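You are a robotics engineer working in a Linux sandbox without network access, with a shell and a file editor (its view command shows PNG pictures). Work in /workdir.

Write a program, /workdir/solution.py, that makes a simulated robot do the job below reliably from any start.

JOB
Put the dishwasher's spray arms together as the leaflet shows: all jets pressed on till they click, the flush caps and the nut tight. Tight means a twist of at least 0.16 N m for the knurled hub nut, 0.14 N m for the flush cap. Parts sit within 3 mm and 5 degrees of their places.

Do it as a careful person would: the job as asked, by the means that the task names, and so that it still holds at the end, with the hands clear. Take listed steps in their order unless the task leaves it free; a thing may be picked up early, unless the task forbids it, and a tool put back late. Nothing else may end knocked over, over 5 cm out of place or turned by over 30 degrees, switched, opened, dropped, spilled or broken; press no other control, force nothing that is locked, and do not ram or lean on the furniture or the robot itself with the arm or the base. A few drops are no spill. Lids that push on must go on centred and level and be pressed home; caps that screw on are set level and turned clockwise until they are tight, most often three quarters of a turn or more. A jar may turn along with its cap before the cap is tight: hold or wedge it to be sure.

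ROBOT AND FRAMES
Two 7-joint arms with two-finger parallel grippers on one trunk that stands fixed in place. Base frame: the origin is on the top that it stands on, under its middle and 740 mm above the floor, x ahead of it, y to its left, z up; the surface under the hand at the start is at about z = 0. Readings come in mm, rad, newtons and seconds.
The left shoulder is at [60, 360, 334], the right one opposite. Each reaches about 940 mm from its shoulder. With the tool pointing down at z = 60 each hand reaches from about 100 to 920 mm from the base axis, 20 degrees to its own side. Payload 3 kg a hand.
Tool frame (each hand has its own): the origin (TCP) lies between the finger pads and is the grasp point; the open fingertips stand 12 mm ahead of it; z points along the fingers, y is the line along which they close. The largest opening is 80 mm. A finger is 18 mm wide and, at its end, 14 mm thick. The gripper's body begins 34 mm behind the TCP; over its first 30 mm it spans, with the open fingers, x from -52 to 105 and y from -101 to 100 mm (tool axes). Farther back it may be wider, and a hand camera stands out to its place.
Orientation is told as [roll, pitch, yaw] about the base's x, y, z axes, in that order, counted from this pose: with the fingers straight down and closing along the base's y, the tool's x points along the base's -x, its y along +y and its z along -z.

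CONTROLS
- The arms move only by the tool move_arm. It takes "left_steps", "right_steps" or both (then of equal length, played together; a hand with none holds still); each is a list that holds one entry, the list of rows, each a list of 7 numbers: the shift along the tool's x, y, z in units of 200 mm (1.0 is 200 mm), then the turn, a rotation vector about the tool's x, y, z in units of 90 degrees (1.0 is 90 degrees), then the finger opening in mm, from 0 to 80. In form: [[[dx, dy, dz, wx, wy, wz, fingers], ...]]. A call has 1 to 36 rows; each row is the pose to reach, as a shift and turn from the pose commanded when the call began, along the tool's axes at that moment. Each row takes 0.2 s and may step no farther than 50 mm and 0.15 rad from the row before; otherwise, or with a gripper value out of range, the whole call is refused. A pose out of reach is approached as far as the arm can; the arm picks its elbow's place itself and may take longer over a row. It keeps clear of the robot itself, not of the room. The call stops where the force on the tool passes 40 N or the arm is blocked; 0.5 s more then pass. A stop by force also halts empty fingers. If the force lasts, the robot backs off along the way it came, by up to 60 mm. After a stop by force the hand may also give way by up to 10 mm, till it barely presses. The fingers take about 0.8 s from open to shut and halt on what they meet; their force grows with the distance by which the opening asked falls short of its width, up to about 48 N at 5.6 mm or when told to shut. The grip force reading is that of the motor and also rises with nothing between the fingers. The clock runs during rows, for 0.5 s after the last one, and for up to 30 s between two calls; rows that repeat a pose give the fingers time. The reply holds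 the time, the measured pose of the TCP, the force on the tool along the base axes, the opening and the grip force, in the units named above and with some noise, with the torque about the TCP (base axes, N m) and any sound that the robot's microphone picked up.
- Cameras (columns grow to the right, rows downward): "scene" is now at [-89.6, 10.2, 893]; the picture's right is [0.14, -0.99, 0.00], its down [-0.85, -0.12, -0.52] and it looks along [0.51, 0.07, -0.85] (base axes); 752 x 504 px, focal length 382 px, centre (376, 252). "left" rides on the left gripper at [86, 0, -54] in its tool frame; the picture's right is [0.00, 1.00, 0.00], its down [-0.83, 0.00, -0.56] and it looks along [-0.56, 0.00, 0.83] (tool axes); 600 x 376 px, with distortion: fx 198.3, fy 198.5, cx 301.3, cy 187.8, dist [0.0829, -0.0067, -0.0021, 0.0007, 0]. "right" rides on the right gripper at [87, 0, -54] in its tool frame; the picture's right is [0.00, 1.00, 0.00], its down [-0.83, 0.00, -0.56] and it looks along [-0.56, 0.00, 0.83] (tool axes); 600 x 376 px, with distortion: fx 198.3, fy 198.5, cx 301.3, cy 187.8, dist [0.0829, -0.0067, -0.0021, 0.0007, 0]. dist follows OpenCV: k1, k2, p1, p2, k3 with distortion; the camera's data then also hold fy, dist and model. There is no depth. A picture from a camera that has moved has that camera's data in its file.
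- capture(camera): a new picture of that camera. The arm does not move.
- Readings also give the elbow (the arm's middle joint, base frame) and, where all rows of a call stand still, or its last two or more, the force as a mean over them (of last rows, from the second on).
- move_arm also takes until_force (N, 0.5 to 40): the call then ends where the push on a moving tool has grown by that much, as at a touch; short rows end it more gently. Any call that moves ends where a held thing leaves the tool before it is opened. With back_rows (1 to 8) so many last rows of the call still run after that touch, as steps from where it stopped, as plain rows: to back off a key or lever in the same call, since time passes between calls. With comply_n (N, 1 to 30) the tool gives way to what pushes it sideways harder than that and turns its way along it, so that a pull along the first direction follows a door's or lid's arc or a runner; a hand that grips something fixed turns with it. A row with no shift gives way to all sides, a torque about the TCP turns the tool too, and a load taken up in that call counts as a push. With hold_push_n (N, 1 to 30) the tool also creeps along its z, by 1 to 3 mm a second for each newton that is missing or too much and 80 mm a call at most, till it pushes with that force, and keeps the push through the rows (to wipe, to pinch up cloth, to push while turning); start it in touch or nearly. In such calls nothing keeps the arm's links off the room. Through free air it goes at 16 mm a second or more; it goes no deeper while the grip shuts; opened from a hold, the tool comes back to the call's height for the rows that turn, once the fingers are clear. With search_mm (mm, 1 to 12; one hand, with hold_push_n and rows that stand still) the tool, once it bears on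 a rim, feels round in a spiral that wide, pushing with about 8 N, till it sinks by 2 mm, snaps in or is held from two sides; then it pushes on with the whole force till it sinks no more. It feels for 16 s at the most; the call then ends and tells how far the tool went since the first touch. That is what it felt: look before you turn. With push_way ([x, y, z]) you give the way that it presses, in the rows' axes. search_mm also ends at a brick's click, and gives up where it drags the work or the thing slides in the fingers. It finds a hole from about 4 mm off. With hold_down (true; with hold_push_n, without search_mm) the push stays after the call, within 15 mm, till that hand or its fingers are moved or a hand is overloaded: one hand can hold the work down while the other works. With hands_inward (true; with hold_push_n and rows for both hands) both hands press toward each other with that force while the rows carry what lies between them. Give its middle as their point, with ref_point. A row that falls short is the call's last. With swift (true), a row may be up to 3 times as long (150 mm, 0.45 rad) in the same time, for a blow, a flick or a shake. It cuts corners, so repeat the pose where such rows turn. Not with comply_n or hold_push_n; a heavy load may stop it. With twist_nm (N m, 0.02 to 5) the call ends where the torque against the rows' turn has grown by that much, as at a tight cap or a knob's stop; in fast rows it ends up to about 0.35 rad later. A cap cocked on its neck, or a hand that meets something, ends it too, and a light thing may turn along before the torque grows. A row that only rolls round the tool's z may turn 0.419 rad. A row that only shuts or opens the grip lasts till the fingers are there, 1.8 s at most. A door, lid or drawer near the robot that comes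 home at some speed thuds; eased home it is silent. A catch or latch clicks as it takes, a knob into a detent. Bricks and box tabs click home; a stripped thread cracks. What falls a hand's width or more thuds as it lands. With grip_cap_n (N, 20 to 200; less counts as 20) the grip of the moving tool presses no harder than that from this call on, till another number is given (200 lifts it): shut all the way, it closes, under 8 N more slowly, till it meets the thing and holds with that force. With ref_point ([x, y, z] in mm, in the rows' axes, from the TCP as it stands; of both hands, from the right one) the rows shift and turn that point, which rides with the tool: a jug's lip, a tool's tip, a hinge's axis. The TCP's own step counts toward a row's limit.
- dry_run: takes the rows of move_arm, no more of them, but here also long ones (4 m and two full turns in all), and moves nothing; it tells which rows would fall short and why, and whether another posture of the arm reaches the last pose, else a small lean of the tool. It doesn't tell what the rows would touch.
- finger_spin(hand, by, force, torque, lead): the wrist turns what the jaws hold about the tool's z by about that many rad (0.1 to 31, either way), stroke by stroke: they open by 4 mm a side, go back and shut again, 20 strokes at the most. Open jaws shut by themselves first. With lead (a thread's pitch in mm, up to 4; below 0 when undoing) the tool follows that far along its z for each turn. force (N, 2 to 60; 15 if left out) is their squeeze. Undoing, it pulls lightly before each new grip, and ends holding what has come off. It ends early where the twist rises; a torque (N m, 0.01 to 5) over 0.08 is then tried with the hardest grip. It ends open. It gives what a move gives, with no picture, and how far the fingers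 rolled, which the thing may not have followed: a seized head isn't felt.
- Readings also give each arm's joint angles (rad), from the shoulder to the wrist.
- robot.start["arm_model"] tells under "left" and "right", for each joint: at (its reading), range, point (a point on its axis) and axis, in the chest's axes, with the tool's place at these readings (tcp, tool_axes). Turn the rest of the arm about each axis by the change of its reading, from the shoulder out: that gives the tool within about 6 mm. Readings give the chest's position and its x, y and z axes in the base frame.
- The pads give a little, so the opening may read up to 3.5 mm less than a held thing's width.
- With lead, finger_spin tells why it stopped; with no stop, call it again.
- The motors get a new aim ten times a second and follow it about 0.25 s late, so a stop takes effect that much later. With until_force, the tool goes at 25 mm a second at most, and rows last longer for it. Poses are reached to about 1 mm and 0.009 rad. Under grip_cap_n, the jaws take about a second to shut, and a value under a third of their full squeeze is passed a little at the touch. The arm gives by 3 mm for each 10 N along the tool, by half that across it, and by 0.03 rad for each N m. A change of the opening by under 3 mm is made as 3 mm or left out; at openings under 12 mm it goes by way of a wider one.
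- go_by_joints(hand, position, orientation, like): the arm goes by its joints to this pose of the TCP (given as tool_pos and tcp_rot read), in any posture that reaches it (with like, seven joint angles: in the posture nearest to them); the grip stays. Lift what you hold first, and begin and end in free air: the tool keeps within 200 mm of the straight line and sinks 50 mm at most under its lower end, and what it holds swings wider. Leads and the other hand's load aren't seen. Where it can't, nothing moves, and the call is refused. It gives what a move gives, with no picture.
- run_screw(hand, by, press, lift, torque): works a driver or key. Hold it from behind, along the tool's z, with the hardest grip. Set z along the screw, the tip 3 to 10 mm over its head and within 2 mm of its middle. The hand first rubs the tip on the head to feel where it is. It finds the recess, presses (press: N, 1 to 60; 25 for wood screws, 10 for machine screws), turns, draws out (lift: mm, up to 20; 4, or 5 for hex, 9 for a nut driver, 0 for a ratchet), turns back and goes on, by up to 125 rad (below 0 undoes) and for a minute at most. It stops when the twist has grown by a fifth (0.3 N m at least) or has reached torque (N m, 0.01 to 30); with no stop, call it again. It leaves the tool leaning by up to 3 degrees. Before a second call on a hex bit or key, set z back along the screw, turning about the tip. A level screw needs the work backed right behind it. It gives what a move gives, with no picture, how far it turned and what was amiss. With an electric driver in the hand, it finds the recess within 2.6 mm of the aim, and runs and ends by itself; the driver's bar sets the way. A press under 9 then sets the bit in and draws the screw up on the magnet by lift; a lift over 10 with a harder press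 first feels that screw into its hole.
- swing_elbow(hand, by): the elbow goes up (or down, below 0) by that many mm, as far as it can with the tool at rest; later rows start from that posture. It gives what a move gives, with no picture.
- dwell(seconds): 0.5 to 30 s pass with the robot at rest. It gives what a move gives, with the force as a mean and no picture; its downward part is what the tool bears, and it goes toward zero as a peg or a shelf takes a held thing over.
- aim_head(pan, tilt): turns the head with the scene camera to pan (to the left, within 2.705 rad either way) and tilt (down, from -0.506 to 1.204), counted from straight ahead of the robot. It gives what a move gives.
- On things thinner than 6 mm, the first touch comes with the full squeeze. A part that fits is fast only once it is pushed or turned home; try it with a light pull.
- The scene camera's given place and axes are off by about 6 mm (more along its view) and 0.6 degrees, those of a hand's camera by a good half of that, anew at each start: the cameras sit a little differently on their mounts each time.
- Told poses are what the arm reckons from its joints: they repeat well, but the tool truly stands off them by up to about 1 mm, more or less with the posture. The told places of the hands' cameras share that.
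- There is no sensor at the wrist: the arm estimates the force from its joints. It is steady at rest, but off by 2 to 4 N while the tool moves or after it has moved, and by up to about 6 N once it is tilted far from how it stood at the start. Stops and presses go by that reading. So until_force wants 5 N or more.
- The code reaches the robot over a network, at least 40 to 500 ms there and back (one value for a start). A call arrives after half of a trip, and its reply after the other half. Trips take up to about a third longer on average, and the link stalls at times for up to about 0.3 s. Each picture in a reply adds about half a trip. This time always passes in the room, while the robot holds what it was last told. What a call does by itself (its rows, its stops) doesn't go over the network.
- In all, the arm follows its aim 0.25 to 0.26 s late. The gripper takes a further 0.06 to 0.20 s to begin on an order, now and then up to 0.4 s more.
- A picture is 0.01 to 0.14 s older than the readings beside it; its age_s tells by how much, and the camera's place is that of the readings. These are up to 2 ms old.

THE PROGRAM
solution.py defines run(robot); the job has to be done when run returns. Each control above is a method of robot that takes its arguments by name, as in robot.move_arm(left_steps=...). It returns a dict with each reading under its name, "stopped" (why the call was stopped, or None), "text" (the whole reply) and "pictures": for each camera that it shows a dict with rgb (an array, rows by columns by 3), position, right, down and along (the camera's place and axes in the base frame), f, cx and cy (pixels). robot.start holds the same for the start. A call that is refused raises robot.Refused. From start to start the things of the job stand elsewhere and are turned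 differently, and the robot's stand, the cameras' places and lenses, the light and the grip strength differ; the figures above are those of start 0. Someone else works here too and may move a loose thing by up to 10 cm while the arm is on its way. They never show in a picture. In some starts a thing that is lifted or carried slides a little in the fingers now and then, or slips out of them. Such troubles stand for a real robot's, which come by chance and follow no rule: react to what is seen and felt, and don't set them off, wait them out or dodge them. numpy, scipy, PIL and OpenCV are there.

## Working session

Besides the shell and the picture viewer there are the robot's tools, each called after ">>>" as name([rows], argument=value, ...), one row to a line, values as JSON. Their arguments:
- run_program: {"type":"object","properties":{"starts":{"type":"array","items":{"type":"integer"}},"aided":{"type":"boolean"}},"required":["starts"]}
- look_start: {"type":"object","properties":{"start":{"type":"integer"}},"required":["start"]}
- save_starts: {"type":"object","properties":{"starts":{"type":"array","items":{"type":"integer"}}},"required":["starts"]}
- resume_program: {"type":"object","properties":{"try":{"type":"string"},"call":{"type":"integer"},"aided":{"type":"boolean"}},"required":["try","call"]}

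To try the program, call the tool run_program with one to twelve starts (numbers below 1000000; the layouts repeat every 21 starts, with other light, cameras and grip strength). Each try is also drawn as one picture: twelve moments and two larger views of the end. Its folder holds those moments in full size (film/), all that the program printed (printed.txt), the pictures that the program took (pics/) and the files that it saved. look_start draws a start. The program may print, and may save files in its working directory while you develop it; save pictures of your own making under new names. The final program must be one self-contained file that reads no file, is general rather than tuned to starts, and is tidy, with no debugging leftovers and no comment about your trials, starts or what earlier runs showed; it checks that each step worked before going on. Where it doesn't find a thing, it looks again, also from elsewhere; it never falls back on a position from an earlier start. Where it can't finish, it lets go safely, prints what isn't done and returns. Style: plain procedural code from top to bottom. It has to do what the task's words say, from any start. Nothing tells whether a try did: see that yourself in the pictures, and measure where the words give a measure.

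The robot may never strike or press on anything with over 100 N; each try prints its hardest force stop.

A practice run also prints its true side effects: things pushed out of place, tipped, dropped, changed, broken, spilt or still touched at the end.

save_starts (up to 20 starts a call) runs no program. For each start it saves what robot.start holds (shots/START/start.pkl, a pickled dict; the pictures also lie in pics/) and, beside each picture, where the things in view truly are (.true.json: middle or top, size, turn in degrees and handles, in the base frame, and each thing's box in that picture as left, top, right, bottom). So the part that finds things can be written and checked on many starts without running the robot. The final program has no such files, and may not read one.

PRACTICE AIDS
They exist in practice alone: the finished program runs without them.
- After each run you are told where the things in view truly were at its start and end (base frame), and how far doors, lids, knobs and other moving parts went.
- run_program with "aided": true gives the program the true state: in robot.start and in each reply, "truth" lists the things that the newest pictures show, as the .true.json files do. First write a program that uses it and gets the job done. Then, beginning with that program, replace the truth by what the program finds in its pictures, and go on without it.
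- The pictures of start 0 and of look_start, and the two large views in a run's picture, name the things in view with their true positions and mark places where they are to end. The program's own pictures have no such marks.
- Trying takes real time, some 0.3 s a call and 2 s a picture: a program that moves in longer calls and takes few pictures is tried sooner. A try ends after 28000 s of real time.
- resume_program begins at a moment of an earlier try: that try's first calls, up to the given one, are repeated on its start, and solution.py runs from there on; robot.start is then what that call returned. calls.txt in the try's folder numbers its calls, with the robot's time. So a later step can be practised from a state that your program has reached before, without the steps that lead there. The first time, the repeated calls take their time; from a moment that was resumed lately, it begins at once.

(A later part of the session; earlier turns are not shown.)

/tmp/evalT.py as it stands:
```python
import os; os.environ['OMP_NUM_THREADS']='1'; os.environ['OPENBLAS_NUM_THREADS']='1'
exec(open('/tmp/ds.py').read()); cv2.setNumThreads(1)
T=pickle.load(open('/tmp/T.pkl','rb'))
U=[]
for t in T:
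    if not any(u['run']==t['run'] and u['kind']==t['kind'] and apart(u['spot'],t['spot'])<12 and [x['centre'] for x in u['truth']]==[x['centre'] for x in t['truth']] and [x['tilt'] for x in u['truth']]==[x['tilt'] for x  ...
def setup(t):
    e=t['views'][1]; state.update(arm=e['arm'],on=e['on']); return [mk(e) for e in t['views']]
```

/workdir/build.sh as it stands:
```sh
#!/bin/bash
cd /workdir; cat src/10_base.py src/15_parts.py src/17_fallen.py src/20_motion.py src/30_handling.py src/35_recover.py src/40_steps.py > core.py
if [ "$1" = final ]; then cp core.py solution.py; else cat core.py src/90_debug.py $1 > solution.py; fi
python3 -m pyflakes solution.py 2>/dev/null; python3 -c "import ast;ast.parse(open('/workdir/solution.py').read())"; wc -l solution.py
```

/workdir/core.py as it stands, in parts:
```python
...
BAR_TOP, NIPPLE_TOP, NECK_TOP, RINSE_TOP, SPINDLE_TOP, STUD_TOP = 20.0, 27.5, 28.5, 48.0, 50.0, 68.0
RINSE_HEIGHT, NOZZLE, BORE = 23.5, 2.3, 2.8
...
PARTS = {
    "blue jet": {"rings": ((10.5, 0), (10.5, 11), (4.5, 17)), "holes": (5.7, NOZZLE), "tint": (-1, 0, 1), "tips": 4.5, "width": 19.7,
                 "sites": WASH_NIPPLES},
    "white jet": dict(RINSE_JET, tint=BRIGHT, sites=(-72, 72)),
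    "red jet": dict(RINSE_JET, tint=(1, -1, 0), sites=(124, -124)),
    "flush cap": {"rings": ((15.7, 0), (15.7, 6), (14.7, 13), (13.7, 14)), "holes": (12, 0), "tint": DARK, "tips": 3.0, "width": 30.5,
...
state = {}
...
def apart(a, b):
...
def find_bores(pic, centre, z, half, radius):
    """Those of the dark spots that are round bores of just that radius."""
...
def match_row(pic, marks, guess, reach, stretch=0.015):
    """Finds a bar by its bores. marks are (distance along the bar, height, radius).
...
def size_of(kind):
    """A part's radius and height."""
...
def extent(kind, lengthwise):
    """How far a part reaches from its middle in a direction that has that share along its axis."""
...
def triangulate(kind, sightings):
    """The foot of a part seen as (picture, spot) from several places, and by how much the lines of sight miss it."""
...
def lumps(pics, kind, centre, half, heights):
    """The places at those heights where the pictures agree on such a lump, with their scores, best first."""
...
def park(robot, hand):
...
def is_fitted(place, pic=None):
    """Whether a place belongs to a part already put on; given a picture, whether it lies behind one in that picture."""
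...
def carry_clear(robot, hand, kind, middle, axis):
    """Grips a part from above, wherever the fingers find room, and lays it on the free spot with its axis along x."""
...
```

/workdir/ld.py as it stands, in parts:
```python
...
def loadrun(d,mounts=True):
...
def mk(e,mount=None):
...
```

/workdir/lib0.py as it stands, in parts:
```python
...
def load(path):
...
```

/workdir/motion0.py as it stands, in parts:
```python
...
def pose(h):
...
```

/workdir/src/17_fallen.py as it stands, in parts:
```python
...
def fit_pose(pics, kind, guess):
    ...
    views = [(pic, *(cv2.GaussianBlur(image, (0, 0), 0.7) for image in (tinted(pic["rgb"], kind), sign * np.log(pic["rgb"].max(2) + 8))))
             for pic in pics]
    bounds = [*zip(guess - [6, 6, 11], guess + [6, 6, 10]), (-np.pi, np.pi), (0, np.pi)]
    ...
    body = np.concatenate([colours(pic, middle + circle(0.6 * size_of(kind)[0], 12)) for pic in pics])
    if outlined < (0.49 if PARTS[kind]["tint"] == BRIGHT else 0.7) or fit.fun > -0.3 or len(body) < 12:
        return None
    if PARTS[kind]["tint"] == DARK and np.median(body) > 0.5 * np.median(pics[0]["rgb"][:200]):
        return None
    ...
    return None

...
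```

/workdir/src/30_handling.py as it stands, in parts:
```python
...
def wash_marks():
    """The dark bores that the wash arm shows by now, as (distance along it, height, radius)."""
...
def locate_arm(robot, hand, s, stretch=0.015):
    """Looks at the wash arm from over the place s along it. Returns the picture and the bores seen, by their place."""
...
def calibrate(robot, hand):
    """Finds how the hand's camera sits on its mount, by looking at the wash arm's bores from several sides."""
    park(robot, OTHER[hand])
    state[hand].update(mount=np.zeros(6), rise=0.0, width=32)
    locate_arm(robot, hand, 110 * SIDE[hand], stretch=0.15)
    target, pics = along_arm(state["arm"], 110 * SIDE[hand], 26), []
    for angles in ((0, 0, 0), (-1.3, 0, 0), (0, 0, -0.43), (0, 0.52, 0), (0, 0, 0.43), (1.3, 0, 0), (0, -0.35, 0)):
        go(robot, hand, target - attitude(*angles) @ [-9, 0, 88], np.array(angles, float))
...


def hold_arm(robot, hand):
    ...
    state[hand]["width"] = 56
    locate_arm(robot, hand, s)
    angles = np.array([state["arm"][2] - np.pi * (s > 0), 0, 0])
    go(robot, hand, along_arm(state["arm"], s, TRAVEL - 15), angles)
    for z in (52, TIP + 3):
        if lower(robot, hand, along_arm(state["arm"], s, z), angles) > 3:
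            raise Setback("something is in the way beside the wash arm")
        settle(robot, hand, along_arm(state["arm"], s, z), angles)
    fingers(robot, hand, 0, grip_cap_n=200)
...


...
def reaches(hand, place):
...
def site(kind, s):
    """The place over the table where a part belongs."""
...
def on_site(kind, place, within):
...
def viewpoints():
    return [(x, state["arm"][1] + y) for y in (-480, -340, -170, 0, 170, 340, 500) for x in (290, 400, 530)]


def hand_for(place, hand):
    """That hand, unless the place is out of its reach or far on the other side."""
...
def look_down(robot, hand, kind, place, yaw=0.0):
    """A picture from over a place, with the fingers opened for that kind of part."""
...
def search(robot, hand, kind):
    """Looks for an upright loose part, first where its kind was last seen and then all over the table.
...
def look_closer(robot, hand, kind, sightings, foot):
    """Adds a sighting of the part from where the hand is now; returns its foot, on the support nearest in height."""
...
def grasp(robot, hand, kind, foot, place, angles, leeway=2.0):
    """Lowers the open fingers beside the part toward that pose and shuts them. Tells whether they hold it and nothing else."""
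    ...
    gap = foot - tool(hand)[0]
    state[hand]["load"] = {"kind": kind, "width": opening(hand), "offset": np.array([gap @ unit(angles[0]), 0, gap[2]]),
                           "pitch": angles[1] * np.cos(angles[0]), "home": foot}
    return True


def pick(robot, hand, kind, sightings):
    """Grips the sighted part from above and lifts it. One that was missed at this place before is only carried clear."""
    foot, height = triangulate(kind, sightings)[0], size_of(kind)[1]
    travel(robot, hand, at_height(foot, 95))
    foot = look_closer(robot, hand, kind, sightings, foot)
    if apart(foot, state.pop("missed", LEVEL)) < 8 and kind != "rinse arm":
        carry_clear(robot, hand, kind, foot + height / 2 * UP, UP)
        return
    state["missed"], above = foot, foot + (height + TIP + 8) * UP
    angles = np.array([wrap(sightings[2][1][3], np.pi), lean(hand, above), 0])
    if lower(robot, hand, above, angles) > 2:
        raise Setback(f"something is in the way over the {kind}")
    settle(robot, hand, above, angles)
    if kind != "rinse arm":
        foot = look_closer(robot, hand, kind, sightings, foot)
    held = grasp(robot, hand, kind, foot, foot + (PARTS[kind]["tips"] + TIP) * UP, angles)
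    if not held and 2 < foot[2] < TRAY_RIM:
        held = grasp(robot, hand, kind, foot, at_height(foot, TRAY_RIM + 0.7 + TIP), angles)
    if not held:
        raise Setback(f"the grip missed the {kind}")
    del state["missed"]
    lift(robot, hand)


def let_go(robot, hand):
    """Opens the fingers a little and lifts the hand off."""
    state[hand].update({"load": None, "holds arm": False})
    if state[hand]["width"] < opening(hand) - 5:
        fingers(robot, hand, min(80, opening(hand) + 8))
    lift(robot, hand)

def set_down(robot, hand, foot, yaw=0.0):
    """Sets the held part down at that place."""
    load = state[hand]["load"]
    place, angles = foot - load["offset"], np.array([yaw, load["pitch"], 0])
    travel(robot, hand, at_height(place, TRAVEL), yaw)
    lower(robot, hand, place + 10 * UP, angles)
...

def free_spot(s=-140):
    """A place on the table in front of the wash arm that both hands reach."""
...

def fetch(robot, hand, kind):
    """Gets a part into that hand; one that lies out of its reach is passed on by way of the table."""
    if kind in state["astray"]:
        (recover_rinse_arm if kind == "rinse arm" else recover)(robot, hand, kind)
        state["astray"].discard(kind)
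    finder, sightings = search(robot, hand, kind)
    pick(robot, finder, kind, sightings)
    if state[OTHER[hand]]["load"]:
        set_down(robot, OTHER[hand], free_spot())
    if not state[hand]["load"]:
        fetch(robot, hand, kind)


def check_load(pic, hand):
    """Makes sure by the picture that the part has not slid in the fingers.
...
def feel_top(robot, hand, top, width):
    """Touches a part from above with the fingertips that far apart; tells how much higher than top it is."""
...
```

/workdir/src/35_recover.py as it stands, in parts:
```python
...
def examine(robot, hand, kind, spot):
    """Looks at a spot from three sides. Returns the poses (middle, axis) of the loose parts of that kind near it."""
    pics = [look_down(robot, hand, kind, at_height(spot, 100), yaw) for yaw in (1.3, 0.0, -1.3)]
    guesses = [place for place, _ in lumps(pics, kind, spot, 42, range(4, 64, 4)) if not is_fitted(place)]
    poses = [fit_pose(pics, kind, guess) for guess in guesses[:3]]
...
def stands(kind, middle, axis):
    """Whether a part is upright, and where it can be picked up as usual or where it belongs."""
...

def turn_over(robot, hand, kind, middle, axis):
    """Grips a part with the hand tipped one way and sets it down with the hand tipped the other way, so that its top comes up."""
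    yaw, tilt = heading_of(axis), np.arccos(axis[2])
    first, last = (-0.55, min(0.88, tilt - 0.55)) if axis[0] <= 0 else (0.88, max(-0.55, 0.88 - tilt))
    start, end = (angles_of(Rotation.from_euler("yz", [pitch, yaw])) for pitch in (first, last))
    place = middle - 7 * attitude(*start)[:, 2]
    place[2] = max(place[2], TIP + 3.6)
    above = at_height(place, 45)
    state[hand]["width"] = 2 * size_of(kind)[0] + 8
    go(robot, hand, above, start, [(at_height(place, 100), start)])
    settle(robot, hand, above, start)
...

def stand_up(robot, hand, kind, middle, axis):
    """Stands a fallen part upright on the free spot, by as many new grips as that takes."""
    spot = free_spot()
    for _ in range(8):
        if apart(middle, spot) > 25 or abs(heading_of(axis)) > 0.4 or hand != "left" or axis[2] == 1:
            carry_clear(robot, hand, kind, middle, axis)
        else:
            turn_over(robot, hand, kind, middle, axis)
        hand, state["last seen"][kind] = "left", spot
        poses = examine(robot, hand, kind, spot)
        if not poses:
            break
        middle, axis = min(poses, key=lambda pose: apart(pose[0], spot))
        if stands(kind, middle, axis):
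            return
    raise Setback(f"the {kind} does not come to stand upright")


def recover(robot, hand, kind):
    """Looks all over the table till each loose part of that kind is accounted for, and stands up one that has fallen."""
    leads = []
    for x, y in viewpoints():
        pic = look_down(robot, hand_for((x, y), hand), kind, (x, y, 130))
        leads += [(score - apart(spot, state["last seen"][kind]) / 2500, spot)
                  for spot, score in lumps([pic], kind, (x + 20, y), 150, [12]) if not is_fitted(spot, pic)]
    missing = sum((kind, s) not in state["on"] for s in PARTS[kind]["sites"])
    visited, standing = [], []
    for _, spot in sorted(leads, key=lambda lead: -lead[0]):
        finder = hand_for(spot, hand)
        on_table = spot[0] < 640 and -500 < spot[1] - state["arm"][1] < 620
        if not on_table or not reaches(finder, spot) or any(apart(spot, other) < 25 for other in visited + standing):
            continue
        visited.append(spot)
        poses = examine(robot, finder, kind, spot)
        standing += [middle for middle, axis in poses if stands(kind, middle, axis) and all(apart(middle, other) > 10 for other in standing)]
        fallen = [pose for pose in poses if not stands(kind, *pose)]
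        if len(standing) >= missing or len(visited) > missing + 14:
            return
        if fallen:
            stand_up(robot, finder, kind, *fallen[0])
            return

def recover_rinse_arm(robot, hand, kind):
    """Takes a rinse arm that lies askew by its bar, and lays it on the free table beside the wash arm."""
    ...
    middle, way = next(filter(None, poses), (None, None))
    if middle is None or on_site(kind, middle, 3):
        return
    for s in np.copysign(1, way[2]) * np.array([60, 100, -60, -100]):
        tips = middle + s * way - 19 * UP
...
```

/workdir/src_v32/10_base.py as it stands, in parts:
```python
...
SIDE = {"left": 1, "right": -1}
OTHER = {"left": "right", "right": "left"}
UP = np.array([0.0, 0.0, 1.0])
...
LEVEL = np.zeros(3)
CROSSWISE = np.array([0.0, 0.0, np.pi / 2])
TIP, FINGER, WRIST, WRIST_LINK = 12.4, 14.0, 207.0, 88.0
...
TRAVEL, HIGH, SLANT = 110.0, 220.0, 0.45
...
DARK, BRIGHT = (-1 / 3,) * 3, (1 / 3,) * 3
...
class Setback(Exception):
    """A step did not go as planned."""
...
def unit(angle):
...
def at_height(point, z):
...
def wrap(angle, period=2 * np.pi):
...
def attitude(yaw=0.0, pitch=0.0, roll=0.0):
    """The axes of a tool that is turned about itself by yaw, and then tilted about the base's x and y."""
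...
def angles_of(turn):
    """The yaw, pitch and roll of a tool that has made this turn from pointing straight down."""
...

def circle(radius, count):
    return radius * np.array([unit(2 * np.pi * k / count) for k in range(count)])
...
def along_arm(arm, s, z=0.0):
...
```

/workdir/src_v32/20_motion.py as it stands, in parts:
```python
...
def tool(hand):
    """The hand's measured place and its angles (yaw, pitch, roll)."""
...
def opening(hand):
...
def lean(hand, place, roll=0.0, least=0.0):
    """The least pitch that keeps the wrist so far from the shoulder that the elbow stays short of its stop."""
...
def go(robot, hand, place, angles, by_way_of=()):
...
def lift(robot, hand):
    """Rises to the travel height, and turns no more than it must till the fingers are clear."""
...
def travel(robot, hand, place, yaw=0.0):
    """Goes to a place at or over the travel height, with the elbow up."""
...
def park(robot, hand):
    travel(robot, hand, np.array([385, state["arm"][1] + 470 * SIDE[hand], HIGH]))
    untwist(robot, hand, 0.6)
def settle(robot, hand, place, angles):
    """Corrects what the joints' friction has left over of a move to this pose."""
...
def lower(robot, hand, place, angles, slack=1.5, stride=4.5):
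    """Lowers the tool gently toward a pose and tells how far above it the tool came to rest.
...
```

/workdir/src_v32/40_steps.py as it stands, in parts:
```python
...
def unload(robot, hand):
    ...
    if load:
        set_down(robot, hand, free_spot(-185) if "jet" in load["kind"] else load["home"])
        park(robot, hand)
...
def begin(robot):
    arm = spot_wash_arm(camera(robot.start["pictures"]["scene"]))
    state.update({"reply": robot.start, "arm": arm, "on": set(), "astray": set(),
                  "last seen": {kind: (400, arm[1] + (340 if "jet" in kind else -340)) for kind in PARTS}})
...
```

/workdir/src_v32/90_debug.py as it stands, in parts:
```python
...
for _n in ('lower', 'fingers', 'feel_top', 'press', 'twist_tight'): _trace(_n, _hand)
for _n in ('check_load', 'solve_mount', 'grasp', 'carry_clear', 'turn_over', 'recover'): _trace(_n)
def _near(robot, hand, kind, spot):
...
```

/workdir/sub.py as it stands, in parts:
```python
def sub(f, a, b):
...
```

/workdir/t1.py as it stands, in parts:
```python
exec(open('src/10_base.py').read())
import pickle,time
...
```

```bash
cd /workdir && cat > /tmp/an2.py <<'E'
exec(open('/tmp/an.py').read().split('for kind in PARTS')[0])
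P=[r for r in R if r['kind']=='white jet' and not r['fitted'] and r['foot']<12]
for r in sorted(P,key=lambda r:-r['score']):
    t=U[r['i']]
    print(t['run'][-8:],r['i'],r['k'],'POS' if r['pos'] else '   ','ok' if r['ok'] else '  ','ls %.2f sc %.2f'%(r['ls'],r['score']),'ol',r['ol'].mean(0).round(2),'x',r['x'][:3].round(),'tilt %.0f'%np.degrees(r['x'][4]),'foot %.1f'%r['foot'], (r['tr']['centre'],r['tr']['tilt']) if r['tr'] else '')
print('missed cases')
for i,t in enumerate(U):
    for x in t['truth']:
        if apart(x['centre'],t['spot'])<42 and x['centre'][2]<45 and not any(r['i']==i and apart(r['x'],x['centre'])<7 and r['ok'] for r in R):
            state.update(arm=t['views'][1]['arm'],on=t['views'][1]['on'])
            if not is_fitted(np.array(x['centre'])): print(t['run'],i,t['kind'],t['call'],t['spot'],x['centre'],x['tilt'])
E
python3 /tmp/an2.py
```

```text
_start70 74 0 POS ok ls 0.36 sc 0.67 ol [0.25 0.55 0.27] x [315. -27.   9.] tilt 177 foot 0.7 ([317.0, -27.0, 9.0], 180)
_start70 75 0 POS ok ls 0.36 sc 0.65 ol [0.27 0.53 0.26] x [340. -19.   9.] tilt 179 foot 0.6 ([342.0, -19.0, 9.0], 180)
_start81 242 0 POS ok ls 0.52 sc 0.62 ol [0.57 0.88 0.65] x [323. 554.  14.] tilt 124 foot 4.7 ([323.0, 555.0, 13.0], 130)
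_start70 70 0 POS ok ls 0.45 sc 0.60 ol [0.62 0.88 0.45] x [559. 477.  14.] tilt 131 foot 5.0 ([560.0, 477.0, 13.0], 130)
_start70 72 0 POS ok ls 0.27 sc 0.55 ol [0.41 0.57 0.19] x [320. -39.  10.] tilt 126 foot 1.3 ([321.0, -40.0, 9.0], 130)
_start81 243 0 POS ok ls 0.29 sc 0.53 ol [0.32 0.49 0.28] x [317. -10.   9.] tilt 133 foot -0.0 ([319.0, -10.0, 9.0], 130)
_start70 73 0 POS ok ls 0.31 sc 0.51 ol [0.46 0.59 0.2 ] x [339. -21.  10.] tilt 134 foot 0.4 ([341.0, -20.0, 9.0], 130)
_start72 44 0 POS ok ls 0.54 sc 0.50 ol [0.62 0.73 0.43] x [396. 406.  14.] tilt 2 foot 4.8 ([397.0, 406.0, 13.0], 0)
_start70 70 1 POS ok ls 0.40 sc 0.49 ol [0.54 0.65 0.27] x [554. 509.  14.] tilt 2 foot 5.6 ([555.0, 510.0, 13.0], 0)
_start72 49 0 POS ok ls 0.47 sc 0.46 ol [0.58 0.63 0.28] x [554. 513.  14.] tilt 3 foot 5.5 ([555.0, 514.0, 13.0], 0)
_start74 102 0 POS ok ls 0.48 sc 0.46 ol [0.5  0.62 0.36] x [552. 454.  13.] tilt 3 foot 4.5 ([550.0, 454.0, 13.0], 0)
_start70 77 0 POS    ls 0.28 sc 0.41 ol [0.29 0.45 0.22] x [343. -20.  10.] tilt 1 foot 0.9 ([344.0, -20.0, 9.0], 0)
_start80 226 0 POS ok ls 0.30 sc 0.38 ol [0.42 0.51 0.31] x [531. 164.  10.] tilt 6 foot 0.2 ([529.0, 163.0, 9.0], 0)
_start70 76 0 POS ok ls 0.27 sc 0.38 ol [0.43 0.6  0.3 ] x [342. -21.   9.] tilt 97 foot -0.7 ([342.0, -21.0, 9.0], 90)
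_start80 230 1 POS ok ls 0.24 sc 0.35 ol [0.46 0.53 0.39] x [530. 163.   8.] tilt 4 foot -1.4 ([529.0, 163.0, 9.0], 0)
_start74 113 0 POS    ls 0.30 sc 0.34 ol [0.33 0.41 0.26] x [556. 297.   9.] tilt 3 foot 0.3 ([554.0, 297.0, 9.0], 0)
_start74 107 0 POS    ls 0.28 sc 0.33 ol [0.35 0.4  0.24] x [556. 297.  10.] tilt 4 foot 0.4 ([554.0, 297.0, 9.0], 0)
_start70 71 0 POS ok ls 0.30 sc 0.33 ol [0.43 0.55 0.39] x [340. -19.  10.] tilt 28 foot -1.5 ([341.0, -19.0, 9.0], 130)
_start81 244 0 POS    ls 0.26 sc 0.31 ol [0.28 0.35 0.24] x [304. -11.  10.] tilt 1 foot 0.8 ([306.0, -11.0, 9.0], 0)
_start81 246 0 POS    ls 0.25 sc 0.29 ol [0.43 0.4  0.26] x [302. -11.   9.] tilt 14 foot -1.5 ([306.0, -11.0, 9.0], 0)
_start74 120 2        ls 0.15 sc 0.24 ol [0.41 0.45 0.3 ] x [556. 222.  21.] tilt 58 foot 8.9 
_start79 213 1        ls 0.21 sc 0.23 ol [0.42 0.48 0.35] x [488.  17.  14.] tilt 59 foot 1.9 
_start79 207 0 POS    ls 0.31 sc 0.23 ol [0.5  0.51 0.36] x [486. 180.  11.] tilt 101 foot 2.1 ([488.0, 180.0, 9.0], 90)
_start74 112 1        ls 0.30 sc 0.23 ol [0.43 0.49 0.35] x [438.  24.  10.] tilt 15 foot -0.7 
_start80 224 2        ls 0.22 sc 0.22 ol [0.31 0.42 0.3 ] x [447. 107.  17.] tilt 64 foot 5.6 
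_start74 105 1        ls 0.29 sc 0.22 ol [0.43 0.5  0.38] x [453.  22.  11.] tilt 13 foot 0.8 
_start74 113 2        ls 0.15 sc 0.22 ol [0.4  0.44 0.3 ] x [558. 227.  21.] tilt 57 foot 8.8 
_start70 78 1        ls 0.26 sc 0.22 ol [0.41 0.47 0.31] x [452.  82.  13.] tilt 19 foot 1.7 
_start70 85 2        ls 0.17 sc 0.22 ol [0.4  0.45 0.32] x [431. 116.  17.] tilt 46 foot 5.0 
_start74 112 0        ls 0.34 sc 0.22 ol [0.41 0.51 0.36] x [467.   8.  21.] tilt 57 foot 8.5 
_start80 221 1        ls 0.13 sc 0.21 ol [0.41 0.43 0.31] x [559. 307.  21.] tilt 60 foot 9.0 
_start80 230 2        ls 0.24 sc 0.21 ol [0.34 0.43 0.36] x [511. 160.  14.] tilt 64 foot 1.7 
_start80 223 1        ls 0.22 sc 0.21 ol [0.4  0.44 0.27] x [469. 152.  15.] tilt 33 foot 2.7 
_start80 223 2        ls 0.18 sc 0.21 ol [0.37 0.44 0.33] x [449. 105.  18.] tilt 52 foot 5.8 
_start80 230 0        ls 0.27 sc 0.20 ol [0.37 0.48 0.38] x [476. 157.  17.] tilt 50 foot 4.3 
_start81 236 2        ls 0.19 sc 0.20 ol [0.3  0.39 0.33] x [413. 133.  19.] tilt 89 foot 9.7 
_start74 116 0        ls 0.26 sc 0.20 ol [0.37 0.41 0.35] x [483. 110.  16.] tilt 74 foot 5.1 
_start70 88 2        ls 0.18 sc 0.20 ol [0.28 0.37 0.24] x [346. 142.  21.] tilt 60 foot 8.8 
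_start80 224 0        ls 0.24 sc 0.20 ol [0.42 0.44 0.31] x [471. 150.  12.] tilt 21 foot 1.2 
_start70 79 0        ls 0.27 sc 0.20 ol [0.3  0.39 0.27] x [454. 157.  11.] tilt 22 foot -0.3 
_start79 212 1        ls 0.19 sc 0.19 ol [0.36 0.39 0.28] x [481. 181.  13.] tilt 81 foot 2.8 
_start81 236 0        ls 0.25 sc 0.19 ol [0.33 0.38 0.26] x [443. 168.  12.] tilt 18 foot 0.9 
_start70 69 0        ls 0.30 sc 0.19 ol [0.41 0.49 0.37] x [486.  68.  22.] tilt 68 foot 10.3 
_start79 200 2        ls 0.20 sc 0.19 ol [0.41 0.39 0.26] x [433. -25.  15.] tilt 34 foot 3.2 
_start80 231 2        ls 0.21 sc 0.19 ol [0.29 0.4  0.33] x [613. 132.  17.] tilt 59 foot 5.0 
_start72 48 2        ls 0.12 sc 0.19 ol [0.33 0.35 0.25] x [417. 329.  11.] tilt 123 foot 1.8 
_start74 111 0        ls 0.30 sc 0.19 ol [0.32 0.46 0.4 ] x [467.   4.  23.] tilt 66 foot 11.6 
_start74 101 2        ls 0.19 sc 0.19 ol [0.39 0.44 0.33] x [487. -11.  11.] tilt 60 foot -1.5 
_start81 248 1        ls 0.21 sc 0.19 ol [0.35 0.39 0.3 ] x [433. 172.  15.] tilt 62 foot 3.0 
_start70 83 0        ls 0.22 sc 0.18 ol [0.4  0.38 0.23] x [445. 161.   9.] tilt 82 foot -1.1 
_start81 247 2        ls 0.18 sc 0.18 ol [0.32 0.36 0.26] x [393. 154.  24.] tilt 60 foot 11.5 
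_start70 78 0        ls 0.28 sc 0.18 ol [0.4  0.45 0.31] x [486.  70.  21.] tilt 75 foot 9.9 
_start79 201 1        ls 0.28 sc 0.18 ol [0.39 0.4  0.28] x [432. -24.  14.] tilt 18 foot 3.2 
_start74 122 1        ls 0.21 sc 0.18 ol [0.35 0.43 0.3 ] x [406.  89.  15.] tilt 60 foot 2.8 
_start74 117 2        ls 0.18 sc 0.18 ol [0.26 0.33 0.22] x [583.  63.  15.] tilt 59 foot 3.2 
_start74 118 0        ls 0.24 sc 0.18 ol [0.36 0.45 0.31] x [483. 108.  18.] tilt 58 foot 5.8 
_start80 226 2        ls 0.19 sc 0.18 ol [0.34 0.42 0.39] x [531. 150.  10.] tilt 87 foot 0.7 
_start81 239 0        ls 0.24 sc 0.18 ol [0.37 0.42 0.28] x [432. 172.  15.] tilt 63 foot 3.0 
_start79 209 0        ls 0.20 sc 0.17 ol [0.43 0.42 0.26] x [571. 166.  21.] tilt 62 foot 9.3 
_start74 117 1        ls 0.18 sc 0.17 ol [0.27 0.35 0.28] x [520.  72.  17.] tilt 78 foot 6.6 
_start72 47 0        ls 0.29 sc 0.17 ol [0.4  0.42 0.32] x [429.  71.  13.] tilt 7 foot 3.5 
_start79 201 0        ls 0.31 sc 0.17 ol [0.37 0.42 0.29] x [467. -34.  20.] tilt 57 foot 7.8 
_start81 234 0        ls 0.30 sc 0.17 ol [0.39 0.46 0.35] x [470.  77.  23.] tilt 67 foot 11.8 
_start74 121 0        ls 0.31 sc 0.17 ol [0.26 0.38 0.27] x [ 407. -180.   11.] tilt 106 foot 1.2 
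_start81 250 1        ls 0.18 sc 0.17 ol [0.18 0.22 0.17] x [527. 157.   9.] tilt 100 foot -0.3 
_start80 222 0        ls 0.28 sc 0.17 ol [0.31 0.34 0.24] x [472. 150.  13.] tilt 24 foot 1.3 
_start74 109 0        ls 0.17 sc 0.17 ol [0.43 0.41 0.24] x [564. 214.  22.] tilt 66 foot 10.0 
_start74 111 1        ls 0.27 sc 0.16 ol [0.39 0.39 0.28] x [507.  53.  12.] tilt 55 foot -0.3 
_start81 235 0        ls 0.35 sc 0.16 ol [0.29 0.42 0.37] x [470.  73.  18.] tilt 58 foot 6.2 
_start74 108 0        ls 0.23 sc 0.16 ol [0.37 0.4  0.27] x [445. 101.  14.] tilt 65 foot 2.4 
_start79 211 1        ls 0.17 sc 0.16 ol [0.2  0.24 0.18] x [519.  43.  11.] tilt 101 foot 1.3 
_start74 106 0        ls 0.26 sc 0.16 ol [0.3  0.36 0.27] x [454.  96.  12.] tilt 8 foot 2.1 
_start74 114 1        ls 0.23 sc 0.16 ol [0.34 0.4  0.28] x [408.  58.  13.] tilt 83 foot 2.6 
_start81 235 1        ls 0.26 sc 0.16 ol [0.43 0.42 0.29] x [438.  94.  14.] tilt 18 foot 2.7 
_start80 219 2        ls 0.16 sc 0.15 ol [0.29 0.33 0.28] x [505.  30.  17.] tilt 77 foot 6.7 
_start80 232 1        ls 0.15 sc 0.15 ol [0.25 0.32 0.25] x [352.  -7.  19.] tilt 69 foot 7.9 
_start81 234 2        ls 0.21 sc 0.15 ol [0.33 0.43 0.35] x [471.  65.  13.] tilt 67 foot 1.0 
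_start81 241 1        ls 0.21 sc 0.15 ol [0.2  0.36 0.36] x [478. 187.  16.] tilt 76 foot 4.9 
_start79 202 0        ls 0.25 sc 0.15 ol [0.31 0.34 0.23] x [434.  53.  12.] tilt 21 foot 1.0 
_start79 204 0        ls 0.24 sc 0.14 ol [0.32 0.37 0.26] x [432.  56.  16.] tilt 36 foot 3.7 
_start74 122 2        ls 0.19 sc 0.14 ol [0.25 0.35 0.33] x [415.  62.  18.] tilt 45 foot 5.5 
_start80 220 1        ls 0.26 sc 0.14 ol [0.35 0.36 0.25] x [473.  77.  13.] tilt 112 foot 3.8 
_start80 220 0        ls 0.26 sc 0.14 ol [0.29 0.37 0.33] x [507.  66.  20.] tilt 57 foot 8.3 
_start80 232 2        ls 0.15 sc 0.14 ol [0.28 0.37 0.3 ] x [365.  -5.  19.] tilt 79 foot 8.0 
_start79 216 1        ls 0.15 sc 0.13 ol [0.27 0.32 0.24] x [576.  36.  18.] tilt 52 foot 5.7 
_start74 119 2        ls 0.14 sc 0.12 ol [0.2  0.31 0.21] x [662. 364.  15.] tilt 59 foot 2.9 
_start79 211 2        ls 0.17 sc 0.12 ol [0.28 0.31 0.23] x [549.   8.  11.] tilt 60 foot -1.3 
_start74 102 1        ls 0.11 sc 0.12 ol [0.26 0.31 0.25] x [589. 446.  11.] tilt 57 foot -0.8 
_start74 110 1        ls 0.20 sc 0.11 ol [0.21 0.28 0.23] x [548.  80.  13.] tilt 55 foot 0.3 
missed cases
033_start64 6 red jet 1203 [552.7  30.5   0. ] [555.0, 27.0, 9.0] 90
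033_start64 16 red jet 1327 [580.8  17.5   0. ] [555.0, 27.0, 9.0] 90
034_start70 52 hub seal 605 [ 364.1 -180.5    0. ] [359.0, -169.0, 18.0] 49
034_start70 77 white jet 1432 [340.4 -19.8   0. ] [344.0, -20.0, 9.0] 0
034_start74 107 white jet 1306 [552.8 295.1   0. ] [554.0, 297.0, 9.0] 0
034_start74 113 white jet 1500 [541.  258.4   0. ] [554.0, 297.0, 9.0] 0
034_start79 207 white jet 1221 [488.5 180.6   0. ] [488.0, 180.0, 9.0] 90
034_start81 244 white jet 963 [319.1 -10.3   0. ] [306.0, -11.0, 9.0] 0
034_start81 246 white jet 1069 [302.4 -15.8   0. ] [306.0, -11.0, 9.0] 0
```

```bash
cd /workdir && rm -rf src_v34 && cp -r src src_v34 && grep -h "its top is" runs/0{28,29,30,31,32,33,34}_*/printed.txt | sed -E 's/[-0-9.]+ mm/N/' | sort | uniq -c; grep -H "its top is" runs/0{28,29,30,31,32,33,34}_*/printed.txt | cut -c1-150 | uniq -c | head -40; ls runs | tail -60 | tr '\n' ' '
```

```text
      2 put on the hub nut: its top is N off the height it should have
      7 put on the hub seal: its top is N off the height it should have
      3 put on the right flush cap: its top is N off the height it should have
      4 put on the rinse arm: its top is N off the height it should have
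      5 put on the washer: its top is N off the height it should have
      1 runs/028_start47/printed.txt:put on the right flush cap: its top is -3.7 mm off the height it should have
      1 runs/028_start60/printed.txt:put on the hub seal: its top is -4.1 mm off the height it should have
      1 runs/028_start60/printed.txt:put on the rinse arm: its top is -3.7 mm off the height it should have
      1 runs/029_start60/printed.txt:put on the rinse arm: its top is -3.6 mm off the height it should have
      1 runs/030_start47/printed.txt:put on the right flush cap: its top is -3.9 mm off the height it should have
      1 runs/031_start47/printed.txt:put on the right flush cap: its top is -3.9 mm off the height it should have
      1 runs/033_start64/printed.txt:put on the hub nut: its top is -4.6 mm off the height it should have
      1 runs/033_start65/printed.txt:put on the hub seal: its top is -4.1 mm off the height it should have
      1 runs/033_start69/printed.txt:put on the hub seal: its top is -3.9 mm off the height it should have
      1 runs/033_start70/printed.txt:put on the hub seal: its top is -4.3 mm off the height it should have
      1 runs/033_start73/printed.txt:put on the washer: its top is -4.0 mm off the height it should have
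      1 runs/034_start70/printed.txt:put on the hub seal: its top is -4.0 mm off the height it should have
      1 runs/034_start73/printed.txt:put on the washer: its top is -3.9 mm off the height it should have
      1 runs/034_start74/printed.txt:put on the rinse arm: its top is -5.1 mm off the height it should have
      1 runs/034_start75/printed.txt:put on the hub seal: its top is -4.1 mm off the height it should have
      1 runs/034_start76/printed.txt:put on the washer: its top is -3.8 mm off the height it should have
      1 runs/034_start77/printed.txt:put on the hub nut: its top is -3.8 mm off the height it should have
      1 runs/034_start78/printed.txt:put on the washer: its top is -4.0 mm off the height it should have
      1 runs/034_start79/printed.txt:put on the hub seal: its top is -3.6 mm off the height it should have
      1 runs/034_start81/printed.txt:put on the rinse arm: its top is -3.9 mm off the height it should have
      1 runs/034_start82/printed.txt:put on the washer: its top is -4.0 mm off the height it should have
021_start15 021_start25 021_start27 021_start31 021_start32 021_start34 022_start1 022_start12 022_start16 022_start19 022_start2 022_start8 023_start46 023_start47 023_start48 023_start49 023_start51 023_start52 023_start53 023_start55 023_start56 023_start59 023_start60 023_start61 024_start0 025_start61 026_start15 026_start47 026_start48 026_start49 026_start60 026_start61 027_start47 028_start47 028_start60 028_start61 029_start60 030_start47 031_start47 032_start61 033_start64 033_start65 033_start67 033_start68 033_start69 033_start70 033_start72 033_start73 034_start70 034_start73 034_start74 034_start75 034_start76 034_start77 034_start78 034_start79 034_start80 034_start81 034_start82 034_start84 
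```

```bash
cd /workdir && cat > /tmp/fix.py <<'E'
import sys; sys.path.insert(0,'/workdir')
from sub import sub

# geometry helper
sub('10_base.py','''def circle(radius, count):''','''def tipped(yaw, pitch):
    """The angles of a tool that is tipped about the line along which its fingers close, and then turned by yaw."""
    return angles_of(Rotation.from_euler("yz", [pitch, yaw]))


def circle(radius, count):''')

# pose acceptance
sub('17_fallen.py','''    if outlined < (0.49 if PARTS[kind]["tint"] == BRIGHT else 0.7) or fit.fun > -0.3 or len(body) < 12:
        return None
''','''    bottom = middle[2] - extent(kind, -axis[2])
    faint = 0.33 if kind == "white jet" and bottom < 7 else 0.49
    if outlined < (faint if PARTS[kind]["tint"] == BRIGHT else 0.7) or fit.fun > -0.28 or bottom > 30 or len(body) < 12:
        return None
''')

# fixed table reference
sub('20_motion.py','''    travel(robot, hand, np.array([385, state["arm"][1] + 470 * SIDE[hand], HIGH]))''',
 '''    travel(robot, hand, np.array([385, (state["arm"][1] + state["table y"]) / 2 + 470 * SIDE[hand], HIGH]))''')
sub('30_handling.py','''    return [(x, state["arm"][1] + y) for y in''','''    return [(x, state["table y"] + y) for y in''')
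sub('40_steps.py','''"arm": arm, "on": set(),''','''"arm": arm, "table y": arm[1], "on": set(),''')

sub('30_handling.py','''    state[hand]["load"] = {"kind": kind, "width": opening(hand), "offset": np.array([gap @ unit(angles[0]), 0, gap[2]]),
                           "pitch": angles[1] * np.cos(angles[0]), "home": foot}
    return True
''','''    state[hand]["load"] = {"kind": kind, "width": opening(hand), "offset": np.array([gap @ unit(angles[0]), 0, gap[2]]),
                           "pitch": np.arcsin(attitude(*angles)[2, 0]), "home": free_spot(-185)}
    return True


def meets_rinse_arm(place, angles):
    """Whether the gripper's body would come down on the rinse arm that sits on the hub."""
    tops = np.array([along_arm(state["arm"] - CROSSWISE, s, 60) for s in range(-135, 136, 15)])
    x, y, z = ((tops - place) @ attitude(*angles)).T
    return ("rinse arm", 0) in state["on"] and bool(np.any((z < -32) & (-62 < x) & (x < 115) & (abs(y) < 110)))


def heading_of(axis):
    return wrap(np.arctan2(axis[1], axis[0]), np.pi) if abs(axis[2]) < 1 else 0.0


def grip_anyhow(robot, hand, kind, middle, axis):
    """Grips a part from above, turning, shifting or leaning the hand till the fingers find room."""
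    foot, away = middle - extent(kind, -axis[2]) * UP, np.copysign(1, middle[1] - state["arm"][1])
    ways = [(wrap(heading_of(axis) + turn + 0.2 * away, np.pi) - 0.2 * away, 0) for turn in (0, np.pi / 2, np.pi / 4, -np.pi / 4)]
    if meets_rinse_arm(foot + TIP * UP, LEVEL):
        ways += [(-away * np.pi / 2, 0), (away * np.pi / 2, -away * SLANT)]
    grips = [(foot + aside * unit(yaw) + PARTS[kind]["tips"] * UP - TIP * attitude(roll=roll)[:, 2], np.array([yaw, lean(hand, foot + TIP * UP, roll), roll]))
             for aside in (0, -5, 5) for yaw, roll in ways]
    for place, angles in sorted(grips, key=lambda grip: meets_rinse_arm(*grip)):
        above = at_height(place, middle[2] + extent(kind, axis[2]) + TIP + 6)
        state[hand]["width"] = 2 * extent(kind, axis @ attitude(*angles)[:, 1]) + 8
        go(robot, hand, at_height(tool(hand)[0], 100), tool(hand)[1])
        go(robot, hand, at_height(place, 100), angles)
        if lower(robot, hand, above, angles) < 3:
            settle(robot, hand, above, angles)
            if grasp(robot, hand, kind, foot, place, angles, leeway=5.0):
                return
    raise Setback(f"the fingers find no room beside the {kind}")
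''')

sub('30_handling.py','''    """Grips the sighted part from above and lifts it. One that was missed at this place before is only carried clear."""
    foot, height = triangulate(kind, sightings)[0], size_of(kind)[1]
    travel(robot, hand, at_height(foot, 95))
    foot = look_closer(robot, hand, kind, sightings, foot)
    if apart(foot, state.pop("missed", LEVEL)) < 8 and kind != "rinse arm":
        carry_clear(robot, hand, kind, foot + height / 2 * UP, UP)
        return
''','''    """Grips the sighted part from above; in some other way if it is hemmed in or was missed at this place before."""
    foot, height = triangulate(kind, sightings)[0], size_of(kind)[1]
    travel(robot, hand, at_height(foot, 95))
    foot = look_closer(robot, hand, kind, sightings, foot)
    if (apart(foot, state.pop("missed", LEVEL)) < 8 and kind != "rinse arm") or meets_rinse_arm(foot + TIP * UP, LEVEL):
        grip_anyhow(robot, hand, kind, foot + height / 2 * UP, UP)
        return
''')
sub('30_handling.py','''    del state["missed"]
    lift(robot, hand)
''','''    del state["missed"]
    if "jet" not in kind:
        state[hand]["load"]["home"] = foot
''')
sub('30_handling.py','''    place, angles = foot - load["offset"], np.array([yaw, load["pitch"], 0])
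    travel(robot, hand, at_height(place, TRAVEL), yaw)''','''    place, angles = foot - load["offset"], tipped(yaw, load["pitch"])
    travel(robot, hand, at_height(place, TRAVEL), yaw)''')
sub('30_handling.py','''    """Gets a part into that hand; one that lies out of its reach is passed on by way of the table."""
    if kind in state["astray"]:
        (recover_rinse_arm if kind == "rinse arm" else recover)(robot, hand, kind)
        state["astray"].discard(kind)
    finder, sightings = search(robot, hand, kind)
    pick(robot, finder, kind, sightings)
    if state[OTHER[hand]]["load"]:
        set_down(robot, OTHER[hand], free_spot())
    if not state[hand]["load"]:
        fetch(robot, hand, kind)
''','''    """Gets a part into that hand. One that is gripped off its middle, or by the other hand, goes by way of the table."""
    found = (recover_rinse_arm if kind == "rinse arm" else recover)(robot, hand, kind) if kind in state["astray"] else None
    try:
        finder, sightings = search(robot, hand, kind)
        pick(robot, finder, kind, sightings)
    except Setback:
        if found is None:
            raise
        finder = hand_for(found, hand)
        grip_anyhow(robot, finder, kind, *(pose_near(robot, finder, kind, found) or (found, UP)))
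    state["astray"].discard(kind)
    if finder != hand or abs(state[finder]["load"]["offset"][0]) > 3:
        set_down(robot, finder, free_spot())
        fetch(robot, hand, kind)
''')
E
python3 /tmp/fix.py; grep -n "astray" src/*.py
```

```text
src/20_motion.py:40:            state["astray"].add(load["kind"])
src/30_handling.py:145:    state["astray"].add(kind)
src/30_handling.py:265:    found = (recover_rinse_arm if kind == "rinse arm" else recover)(robot, hand, kind) if kind in state["astray"] else None
src/30_handling.py:274:    state["astray"].discard(kind)
src/30_handling.py:312:            state["astray"].add(load["kind"])
src/40_steps.py:190:            state["astray"].clear()
src/40_steps.py:214:    state.update({"reply": robot.start, "arm": arm, "table y": arm[1], "on": set(), "astray": set(),
```

```bash
cd /workdir && cat > /tmp/fix.py <<'E'
import sys,re; sys.path.insert(0,'/workdir')
from sub import sub
s=open('src/30_handling.py').read()
a=s.index('def fetch('); b=s.index('def check_load(')
s=s[:a]+'''def take(robot, hand, kind):
    """Grips a loose part, if possible with that hand, and tells with which. One that has gone astray is recovered first."""
    found = (recover_rinse_arm if kind == "rinse arm" else recover)(robot, hand, kind) if kind in state["astray"] else None
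    try:
        finder, sightings = search(robot, hand, kind)
        pick(robot, finder, kind, sightings)
    except Setback:
        if found is None:
            raise
        finder = hand_for(found, hand)
        look_down(robot, finder, kind, at_height(found, TRAVEL))
        grip_anyhow(robot, finder, kind, found, UP)
    state["astray"].discard(kind)
    return finder


def fetch(robot, hand, kind):
    """Gets a part into that hand. One that is gripped off its middle, or by the other hand, goes by way of the table."""
    for _ in range(3):
        finder = take(robot, hand, kind)
        if finder == hand and abs(state[hand]["load"]["offset"][0]) < 3:
            return
        set_down(robot, finder, free_spot())
    raise Setback(f"the {hand} hand gets no good grip on the {kind}")


'''+s[b:]
open('src/30_handling.py','w').write(s)
sub('30_handling.py','''        look_down(robot, finder, kind, at_height(found, TRAVEL))
        grip_anyhow''','''        grip_anyhow''')
sub('30_handling.py','''    for place, angles in sorted(grips, key=lambda grip: meets_rinse_arm(*grip)):
''','''    park(robot, OTHER[hand])
    if apart(tool(hand)[0], middle) > 70:
        travel(robot, hand, at_height(middle, TRAVEL))
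    for place, angles in sorted(grips, key=lambda grip: meets_rinse_arm(*grip)):
''')

s=open('src/35_recover.py').read()
a=s.index('def heading_of('); b=s.index('def turn_over(')
s=s[:a]+s[b:]
a=s.index('def stand_up('); b=s.index('def recover_rinse_arm(')
s=s[:a]+'''def stand_up(robot, hand, kind, middle, axis):
    """Stands a fallen part upright on the free spot, by as many new grips as that takes. Returns its middle if it is seen."""
    spot = free_spot()
    for _ in range(12):
        if apart(middle, spot) > 25 or abs(heading_of(axis)) > 0.4 or hand != "left" or axis[2] == 1:
            grip_anyhow(robot, hand, kind, middle, axis)
            set_down(robot, hand, spot, wrap(tool(hand)[1][0] - heading_of(axis), np.pi) * (abs(axis[2]) < 1))
        else:
            turn_over(robot, hand, kind, middle, axis)
        hand, state["last seen"][kind] = "left", spot
        poses = examine(robot, hand, kind, spot)
        if not poses:
            return None
        middle, axis = min(poses, key=lambda pose: apart(pose[0], spot))
        if stands(kind, middle, axis):
            return middle
    raise Setback(f"the {kind} does not come to stand upright")


def recover(robot, hand, kind):
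    """Looks all over the table till each loose part of that kind is accounted for, and stands up one that has fallen.

    Returns the middle of one that stands, if there is any.
    """
    leads = []
    for x, y in viewpoints():
        pic = look_down(robot, hand_for((x, y), hand), kind, (x, y, 130))
        leads += [(score - apart(spot, state["last seen"][kind]) / 2500, spot)
                  for spot, score in lumps([pic], kind, (x + 20, y), 150, [12]) if not is_fitted(spot, pic)]
    missing = sum((kind, s) not in state["on"] for s in PARTS[kind]["sites"])
    visited, standing = [], []
    for _, spot in sorted(leads, key=lambda lead: -lead[0]):
        finder = hand_for(spot, hand)
        on_table = spot[0] < 640 and -500 < spot[1] - state["table y"] < 620
        if not on_table or not reaches(finder, spot) or any(apart(spot, other) < 25 for other in visited + standing):
            continue
        visited.append(spot)
        poses = examine(robot, finder, kind, spot)
        standing += [middle for middle, axis in poses if stands(kind, middle, axis) and all(apart(middle, other) > 10 for other in standing)]
        fallen = [pose for pose in poses if not stands(kind, *pose)]
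        if len(standing) >= missing or len(visited) > missing + 14:
            break
        if fallen:
            return stand_up(robot, finder, kind, *fallen[0])
    return min(standing, key=lambda middle: apart(middle, state["last seen"][kind]), default=None)


'''+s[b:]
open('src/35_recover.py','w').write(s)
sub('35_recover.py','range(4, 64, 4)','range(4, 44, 4)')
sub('35_recover.py','''    """Grips a part with the hand tipped one way and sets it down with the hand tipped the other way, so that its top comes up."""
    yaw, tilt = heading_of(axis), np.arccos(axis[2])
    first, last = (-0.55, min(0.88, tilt - 0.55)) if axis[0] <= 0 else (0.88, max(-0.55, 0.88 - tilt))
    start, end = (angles_of(Rotation.from_euler("yz", [pitch, yaw])) for pitch in (first, last))
''','''    """Grips a part with the hand tipped one way and sets it down with the hand tipped the other way, so that its top comes up.

    One whose top points down too far for that is only laid on its side.
    """
    yaw, tilt = heading_of(axis), np.arccos(axis[2])
    turn = tilt if tilt < 1.9 else tilt - np.pi / 2
    first, last = (-0.55, min(0.88, turn - 0.55)) if axis[0] <= 0 else (0.88, max(-0.55, 0.88 - turn))
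    start, end = tipped(yaw, first), tipped(yaw, last)
''')
sub('35_recover.py','''    if middle is None or on_site(kind, middle, 3):
        return
''','''    if middle is None:
        return
    state["last seen"][kind] = middle
    if on_site(kind, middle, 3):
        raise Setback("it has fallen onto the hub")
''')
sub('40_steps.py','''    locate_arm(robot, hand, s)
    excess = feel_top(robot, hand, along_arm(state["arm"], s, rest + height), 22)
    if excess < -2.5:
        state["on"].discard((kind, s))
        state["last seen"][kind] = along_arm(state["arm"], s) - [30, 0, 0]
    if abs(excess) > 1.8:
''','''    pic, _ = locate_arm(robot, hand, s)
    beside = kind == "rinse arm" and not find_bores(pic, site("white jet", -72), RINSE_TOP + 7.5, 8, BORE)
    excess = -rest if beside else feel_top(robot, hand, along_arm(state["arm"], s, rest + height), 22)
    if excess < -2.5:
        state["on"].discard((kind, s))
        state["last seen"][kind] = along_arm(state["arm"], s) - [30, 0, 0]
        raise Setback("it is not in its place")
    if abs(excess) > 1.8:
''')
sub('40_steps.py','''        set_down(robot, hand, free_spot(-185) if "jet" in load["kind"] else load["home"])''','''        set_down(robot, hand, load["home"])''')
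sub('90_debug.py',"'carry_clear'","'grip_anyhow', 'stand_up', 'take'")
E
python3 /tmp/fix.py && ./build.sh && cat > /tmp/chk.py <<'E'
exec(open('/tmp/ds.py').read())
for d in sorted(glob.glob('runs/02[1-3]_*')+glob.glob('runs/03[34]_*')):
    try: L=loadrun(d)
    except Exception as e: print(d,e); continue
    E=[e for e in L if e['tag']=='put on the rinse arm']
    if not E or 'arm' not in E[-1]: 
        if not E: continue
    e=E[-1]
    p=mk(e)
    if 'arm' in e: state['arm']=e['arm']
    else:
        t=[x for x in (e['truth'] or []) if x['name']=='wash arm']
        if not t: continue
        state['on']={(k,s) for k in ('blue jet','flush cap') for s in PARTS[k]['sites']}
        f=match_row(p,wash_marks(),np.r_[t[0]['centre'][:2],np.pi/2],40)
        if not f: print(d,'no arm'); continue
        state['arm']=f[0]
    c=site('white jet',-72); b=find_bores(p,c,RINSE_TOP+7.5,8,BORE)
    print(d,[(x-c)[:2].round(1) for x in b], [(x['centre'],x['tilt']) for x in e['truth'] or [] if x['name']=='rinse arm'], state['arm'].round(2))
E
python3 /tmp/chk.py
```

```text
1448 solution.py
runs/033_start64 [array([ 0.1, -1.3])] [([454.0, 28.0, 43.0], 0)] [453.67  28.03   1.54]
runs/033_start65 [array([-3.1, -0.3])] [([430.0, 14.0, 43.0], 0)] [432.19  14.36   1.57]
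runs/033_start67 [array([-0. , -0.4])] [([421.0, 15.0, 43.0], 0)] [420.66  16.13   1.44]
runs/033_start68 [array([-0.1,  0.3])] [([436.0, 44.0, 43.0], 0)] [436.75  44.46   1.54]
runs/033_start72 [array([-3.4,  1.1])] [([445.0, 113.0, 43.0], 0)] [449.23 112.39   1.63]
runs/033_start73 [array([-1.1,  0.6])] [([452.0, 122.0, 43.0], 0)] [453.06 121.36   1.65]
runs/034_start70 [array([ 0.3, -0.8])] [([473.0, 119.0, 43.0], 0)] [472.78 118.63   1.56]
runs/034_start73 [array([-0.7, -0.1])] [([451.0, 120.0, 43.0], 0)] [451.68 120.28   1.65]
runs/034_start74 [array([-0.1,  0.9])] [([469.0, 59.0, 43.0], 0)] [468.82  58.81   1.53]
runs/034_start76 [array([0.5, 0.8])] [([426.0, 10.0, 43.0], 0)] [427.03  10.32   1.47]
runs/034_start77 [] [([465.0, 79.0, 41.0], 9)] [463.48 109.86   1.62]
runs/034_start78 [array([ 0.2, -0.1])] [([449.0, 17.0, 43.0], 0)] [448.49  17.16   1.48]
runs/034_start79 [array([-0.2, -0.3])] [([453.0, 17.0, 43.0], 0)] [452.06  17.73   1.57]
runs/034_start80 [array([0.4, 0.3])] [([489.0, 112.0, 43.0], 0)] [489.42 112.14   1.57]
runs/034_start81 [array([0.6, 0.5])] [([460.0, 130.0, 43.0], 0)] [459.52 129.68   1.5 ]
runs/034_start82 [array([0.5, 0.6])] [([423.0, -73.0, 43.0], 0)] [421.88 -73.19   1.48]
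runs/034_start84 [array([-1.7, -1.2])] [([479.0, 113.0, 43.0], 0)] [479.96 115.04   1.59]
```

```bash
cd /workdir && grep -c "nipple is not where" runs/0{2,3}*/printed.txt | grep -v ':0'; cat runs/0{21,22,23,24,25,26,28,33,34}_*/printed.txt | grep -v '^\[' | sed -E 's/\[[-0-9. ]+\]/[..]/; s/-?[0-9.]+ mm/N/; s/^[^:]*: //' | cut -c1-90 | sort | uniq -c | sort -rn | head -40
```

```text
runs/034_start70/printed.txt:7
runs/034_start77/printed.txt:10
runs/034_start81/printed.txt:8
     40 the right hand did not get to [..]: out of reach
     26 The spray arms are assembled.
     25 the nipple is not where it should be
     19 the washer is no longer where it was seen
     19 its top is N off the height it should have
     18 the left hand did not get to [..]: out of reach
     18 the hub seal is no longer where it was seen
     16 the blue jet is no longer where it was seen
     13 the right hand did not get to [..]: stopped in row 3 (right hand): the force on the tool p
     12 no loose washer is to be seen
     10 the hub seal slipped out of the fingers
     10 the blue jet slipped out of the fingers
      9 the grip missed the washer
      8 the white jet slipped out of the fingers
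      8 the washer slipped out of the fingers
      8 no loose red jet is to be seen
      7 the rinse arm slipped out of the fingers
      7 the hub nut is no longer where it was seen
      7 the grip missed the fallen flush cap
      7 the grip missed the blue jet
      6 no loose rinse arm is to be seen
      5 the red jet slipped out of the fingers
      5 the flush cap slipped out of the fingers
      5 the fingers find no room beside the hub seal
      5 something is in the way over the hub seal
      5 put on the washer; put on the hub nut; tighten the hub nut; press on the white jet at N; p
      5 press on the white jet at N; press on the red jet at 124 mm; press on the red jet at -124 
      4 the white jet does not come to stand upright
      4 the hub nut slipped out of the fingers
      4 no loose white jet is to be seen
      3 put on the hub seal; put on the rinse arm; put on the washer; put on the hub nut; tighten 
      3 press on the white jet at N; press on the white jet at 72 mm; press on the red jet at 124 
      3 out of reach
      2 the right hand did not get to [..]: stopped in row 6 (right hand): the force on the tool p
      2 the hub seal does not go on
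      2 the flush cap is no longer where it was seen
      2 the fingers shut on no white jet
      2 the fingers find no room beside the fallen rinse arm
      2 rows}, **options)["stopped"]:
      2 raise RuntimeError('practice time is up')
```

```bash
cd /workdir && ./build.sh inject.py
```

```text
1477 solution.py
```

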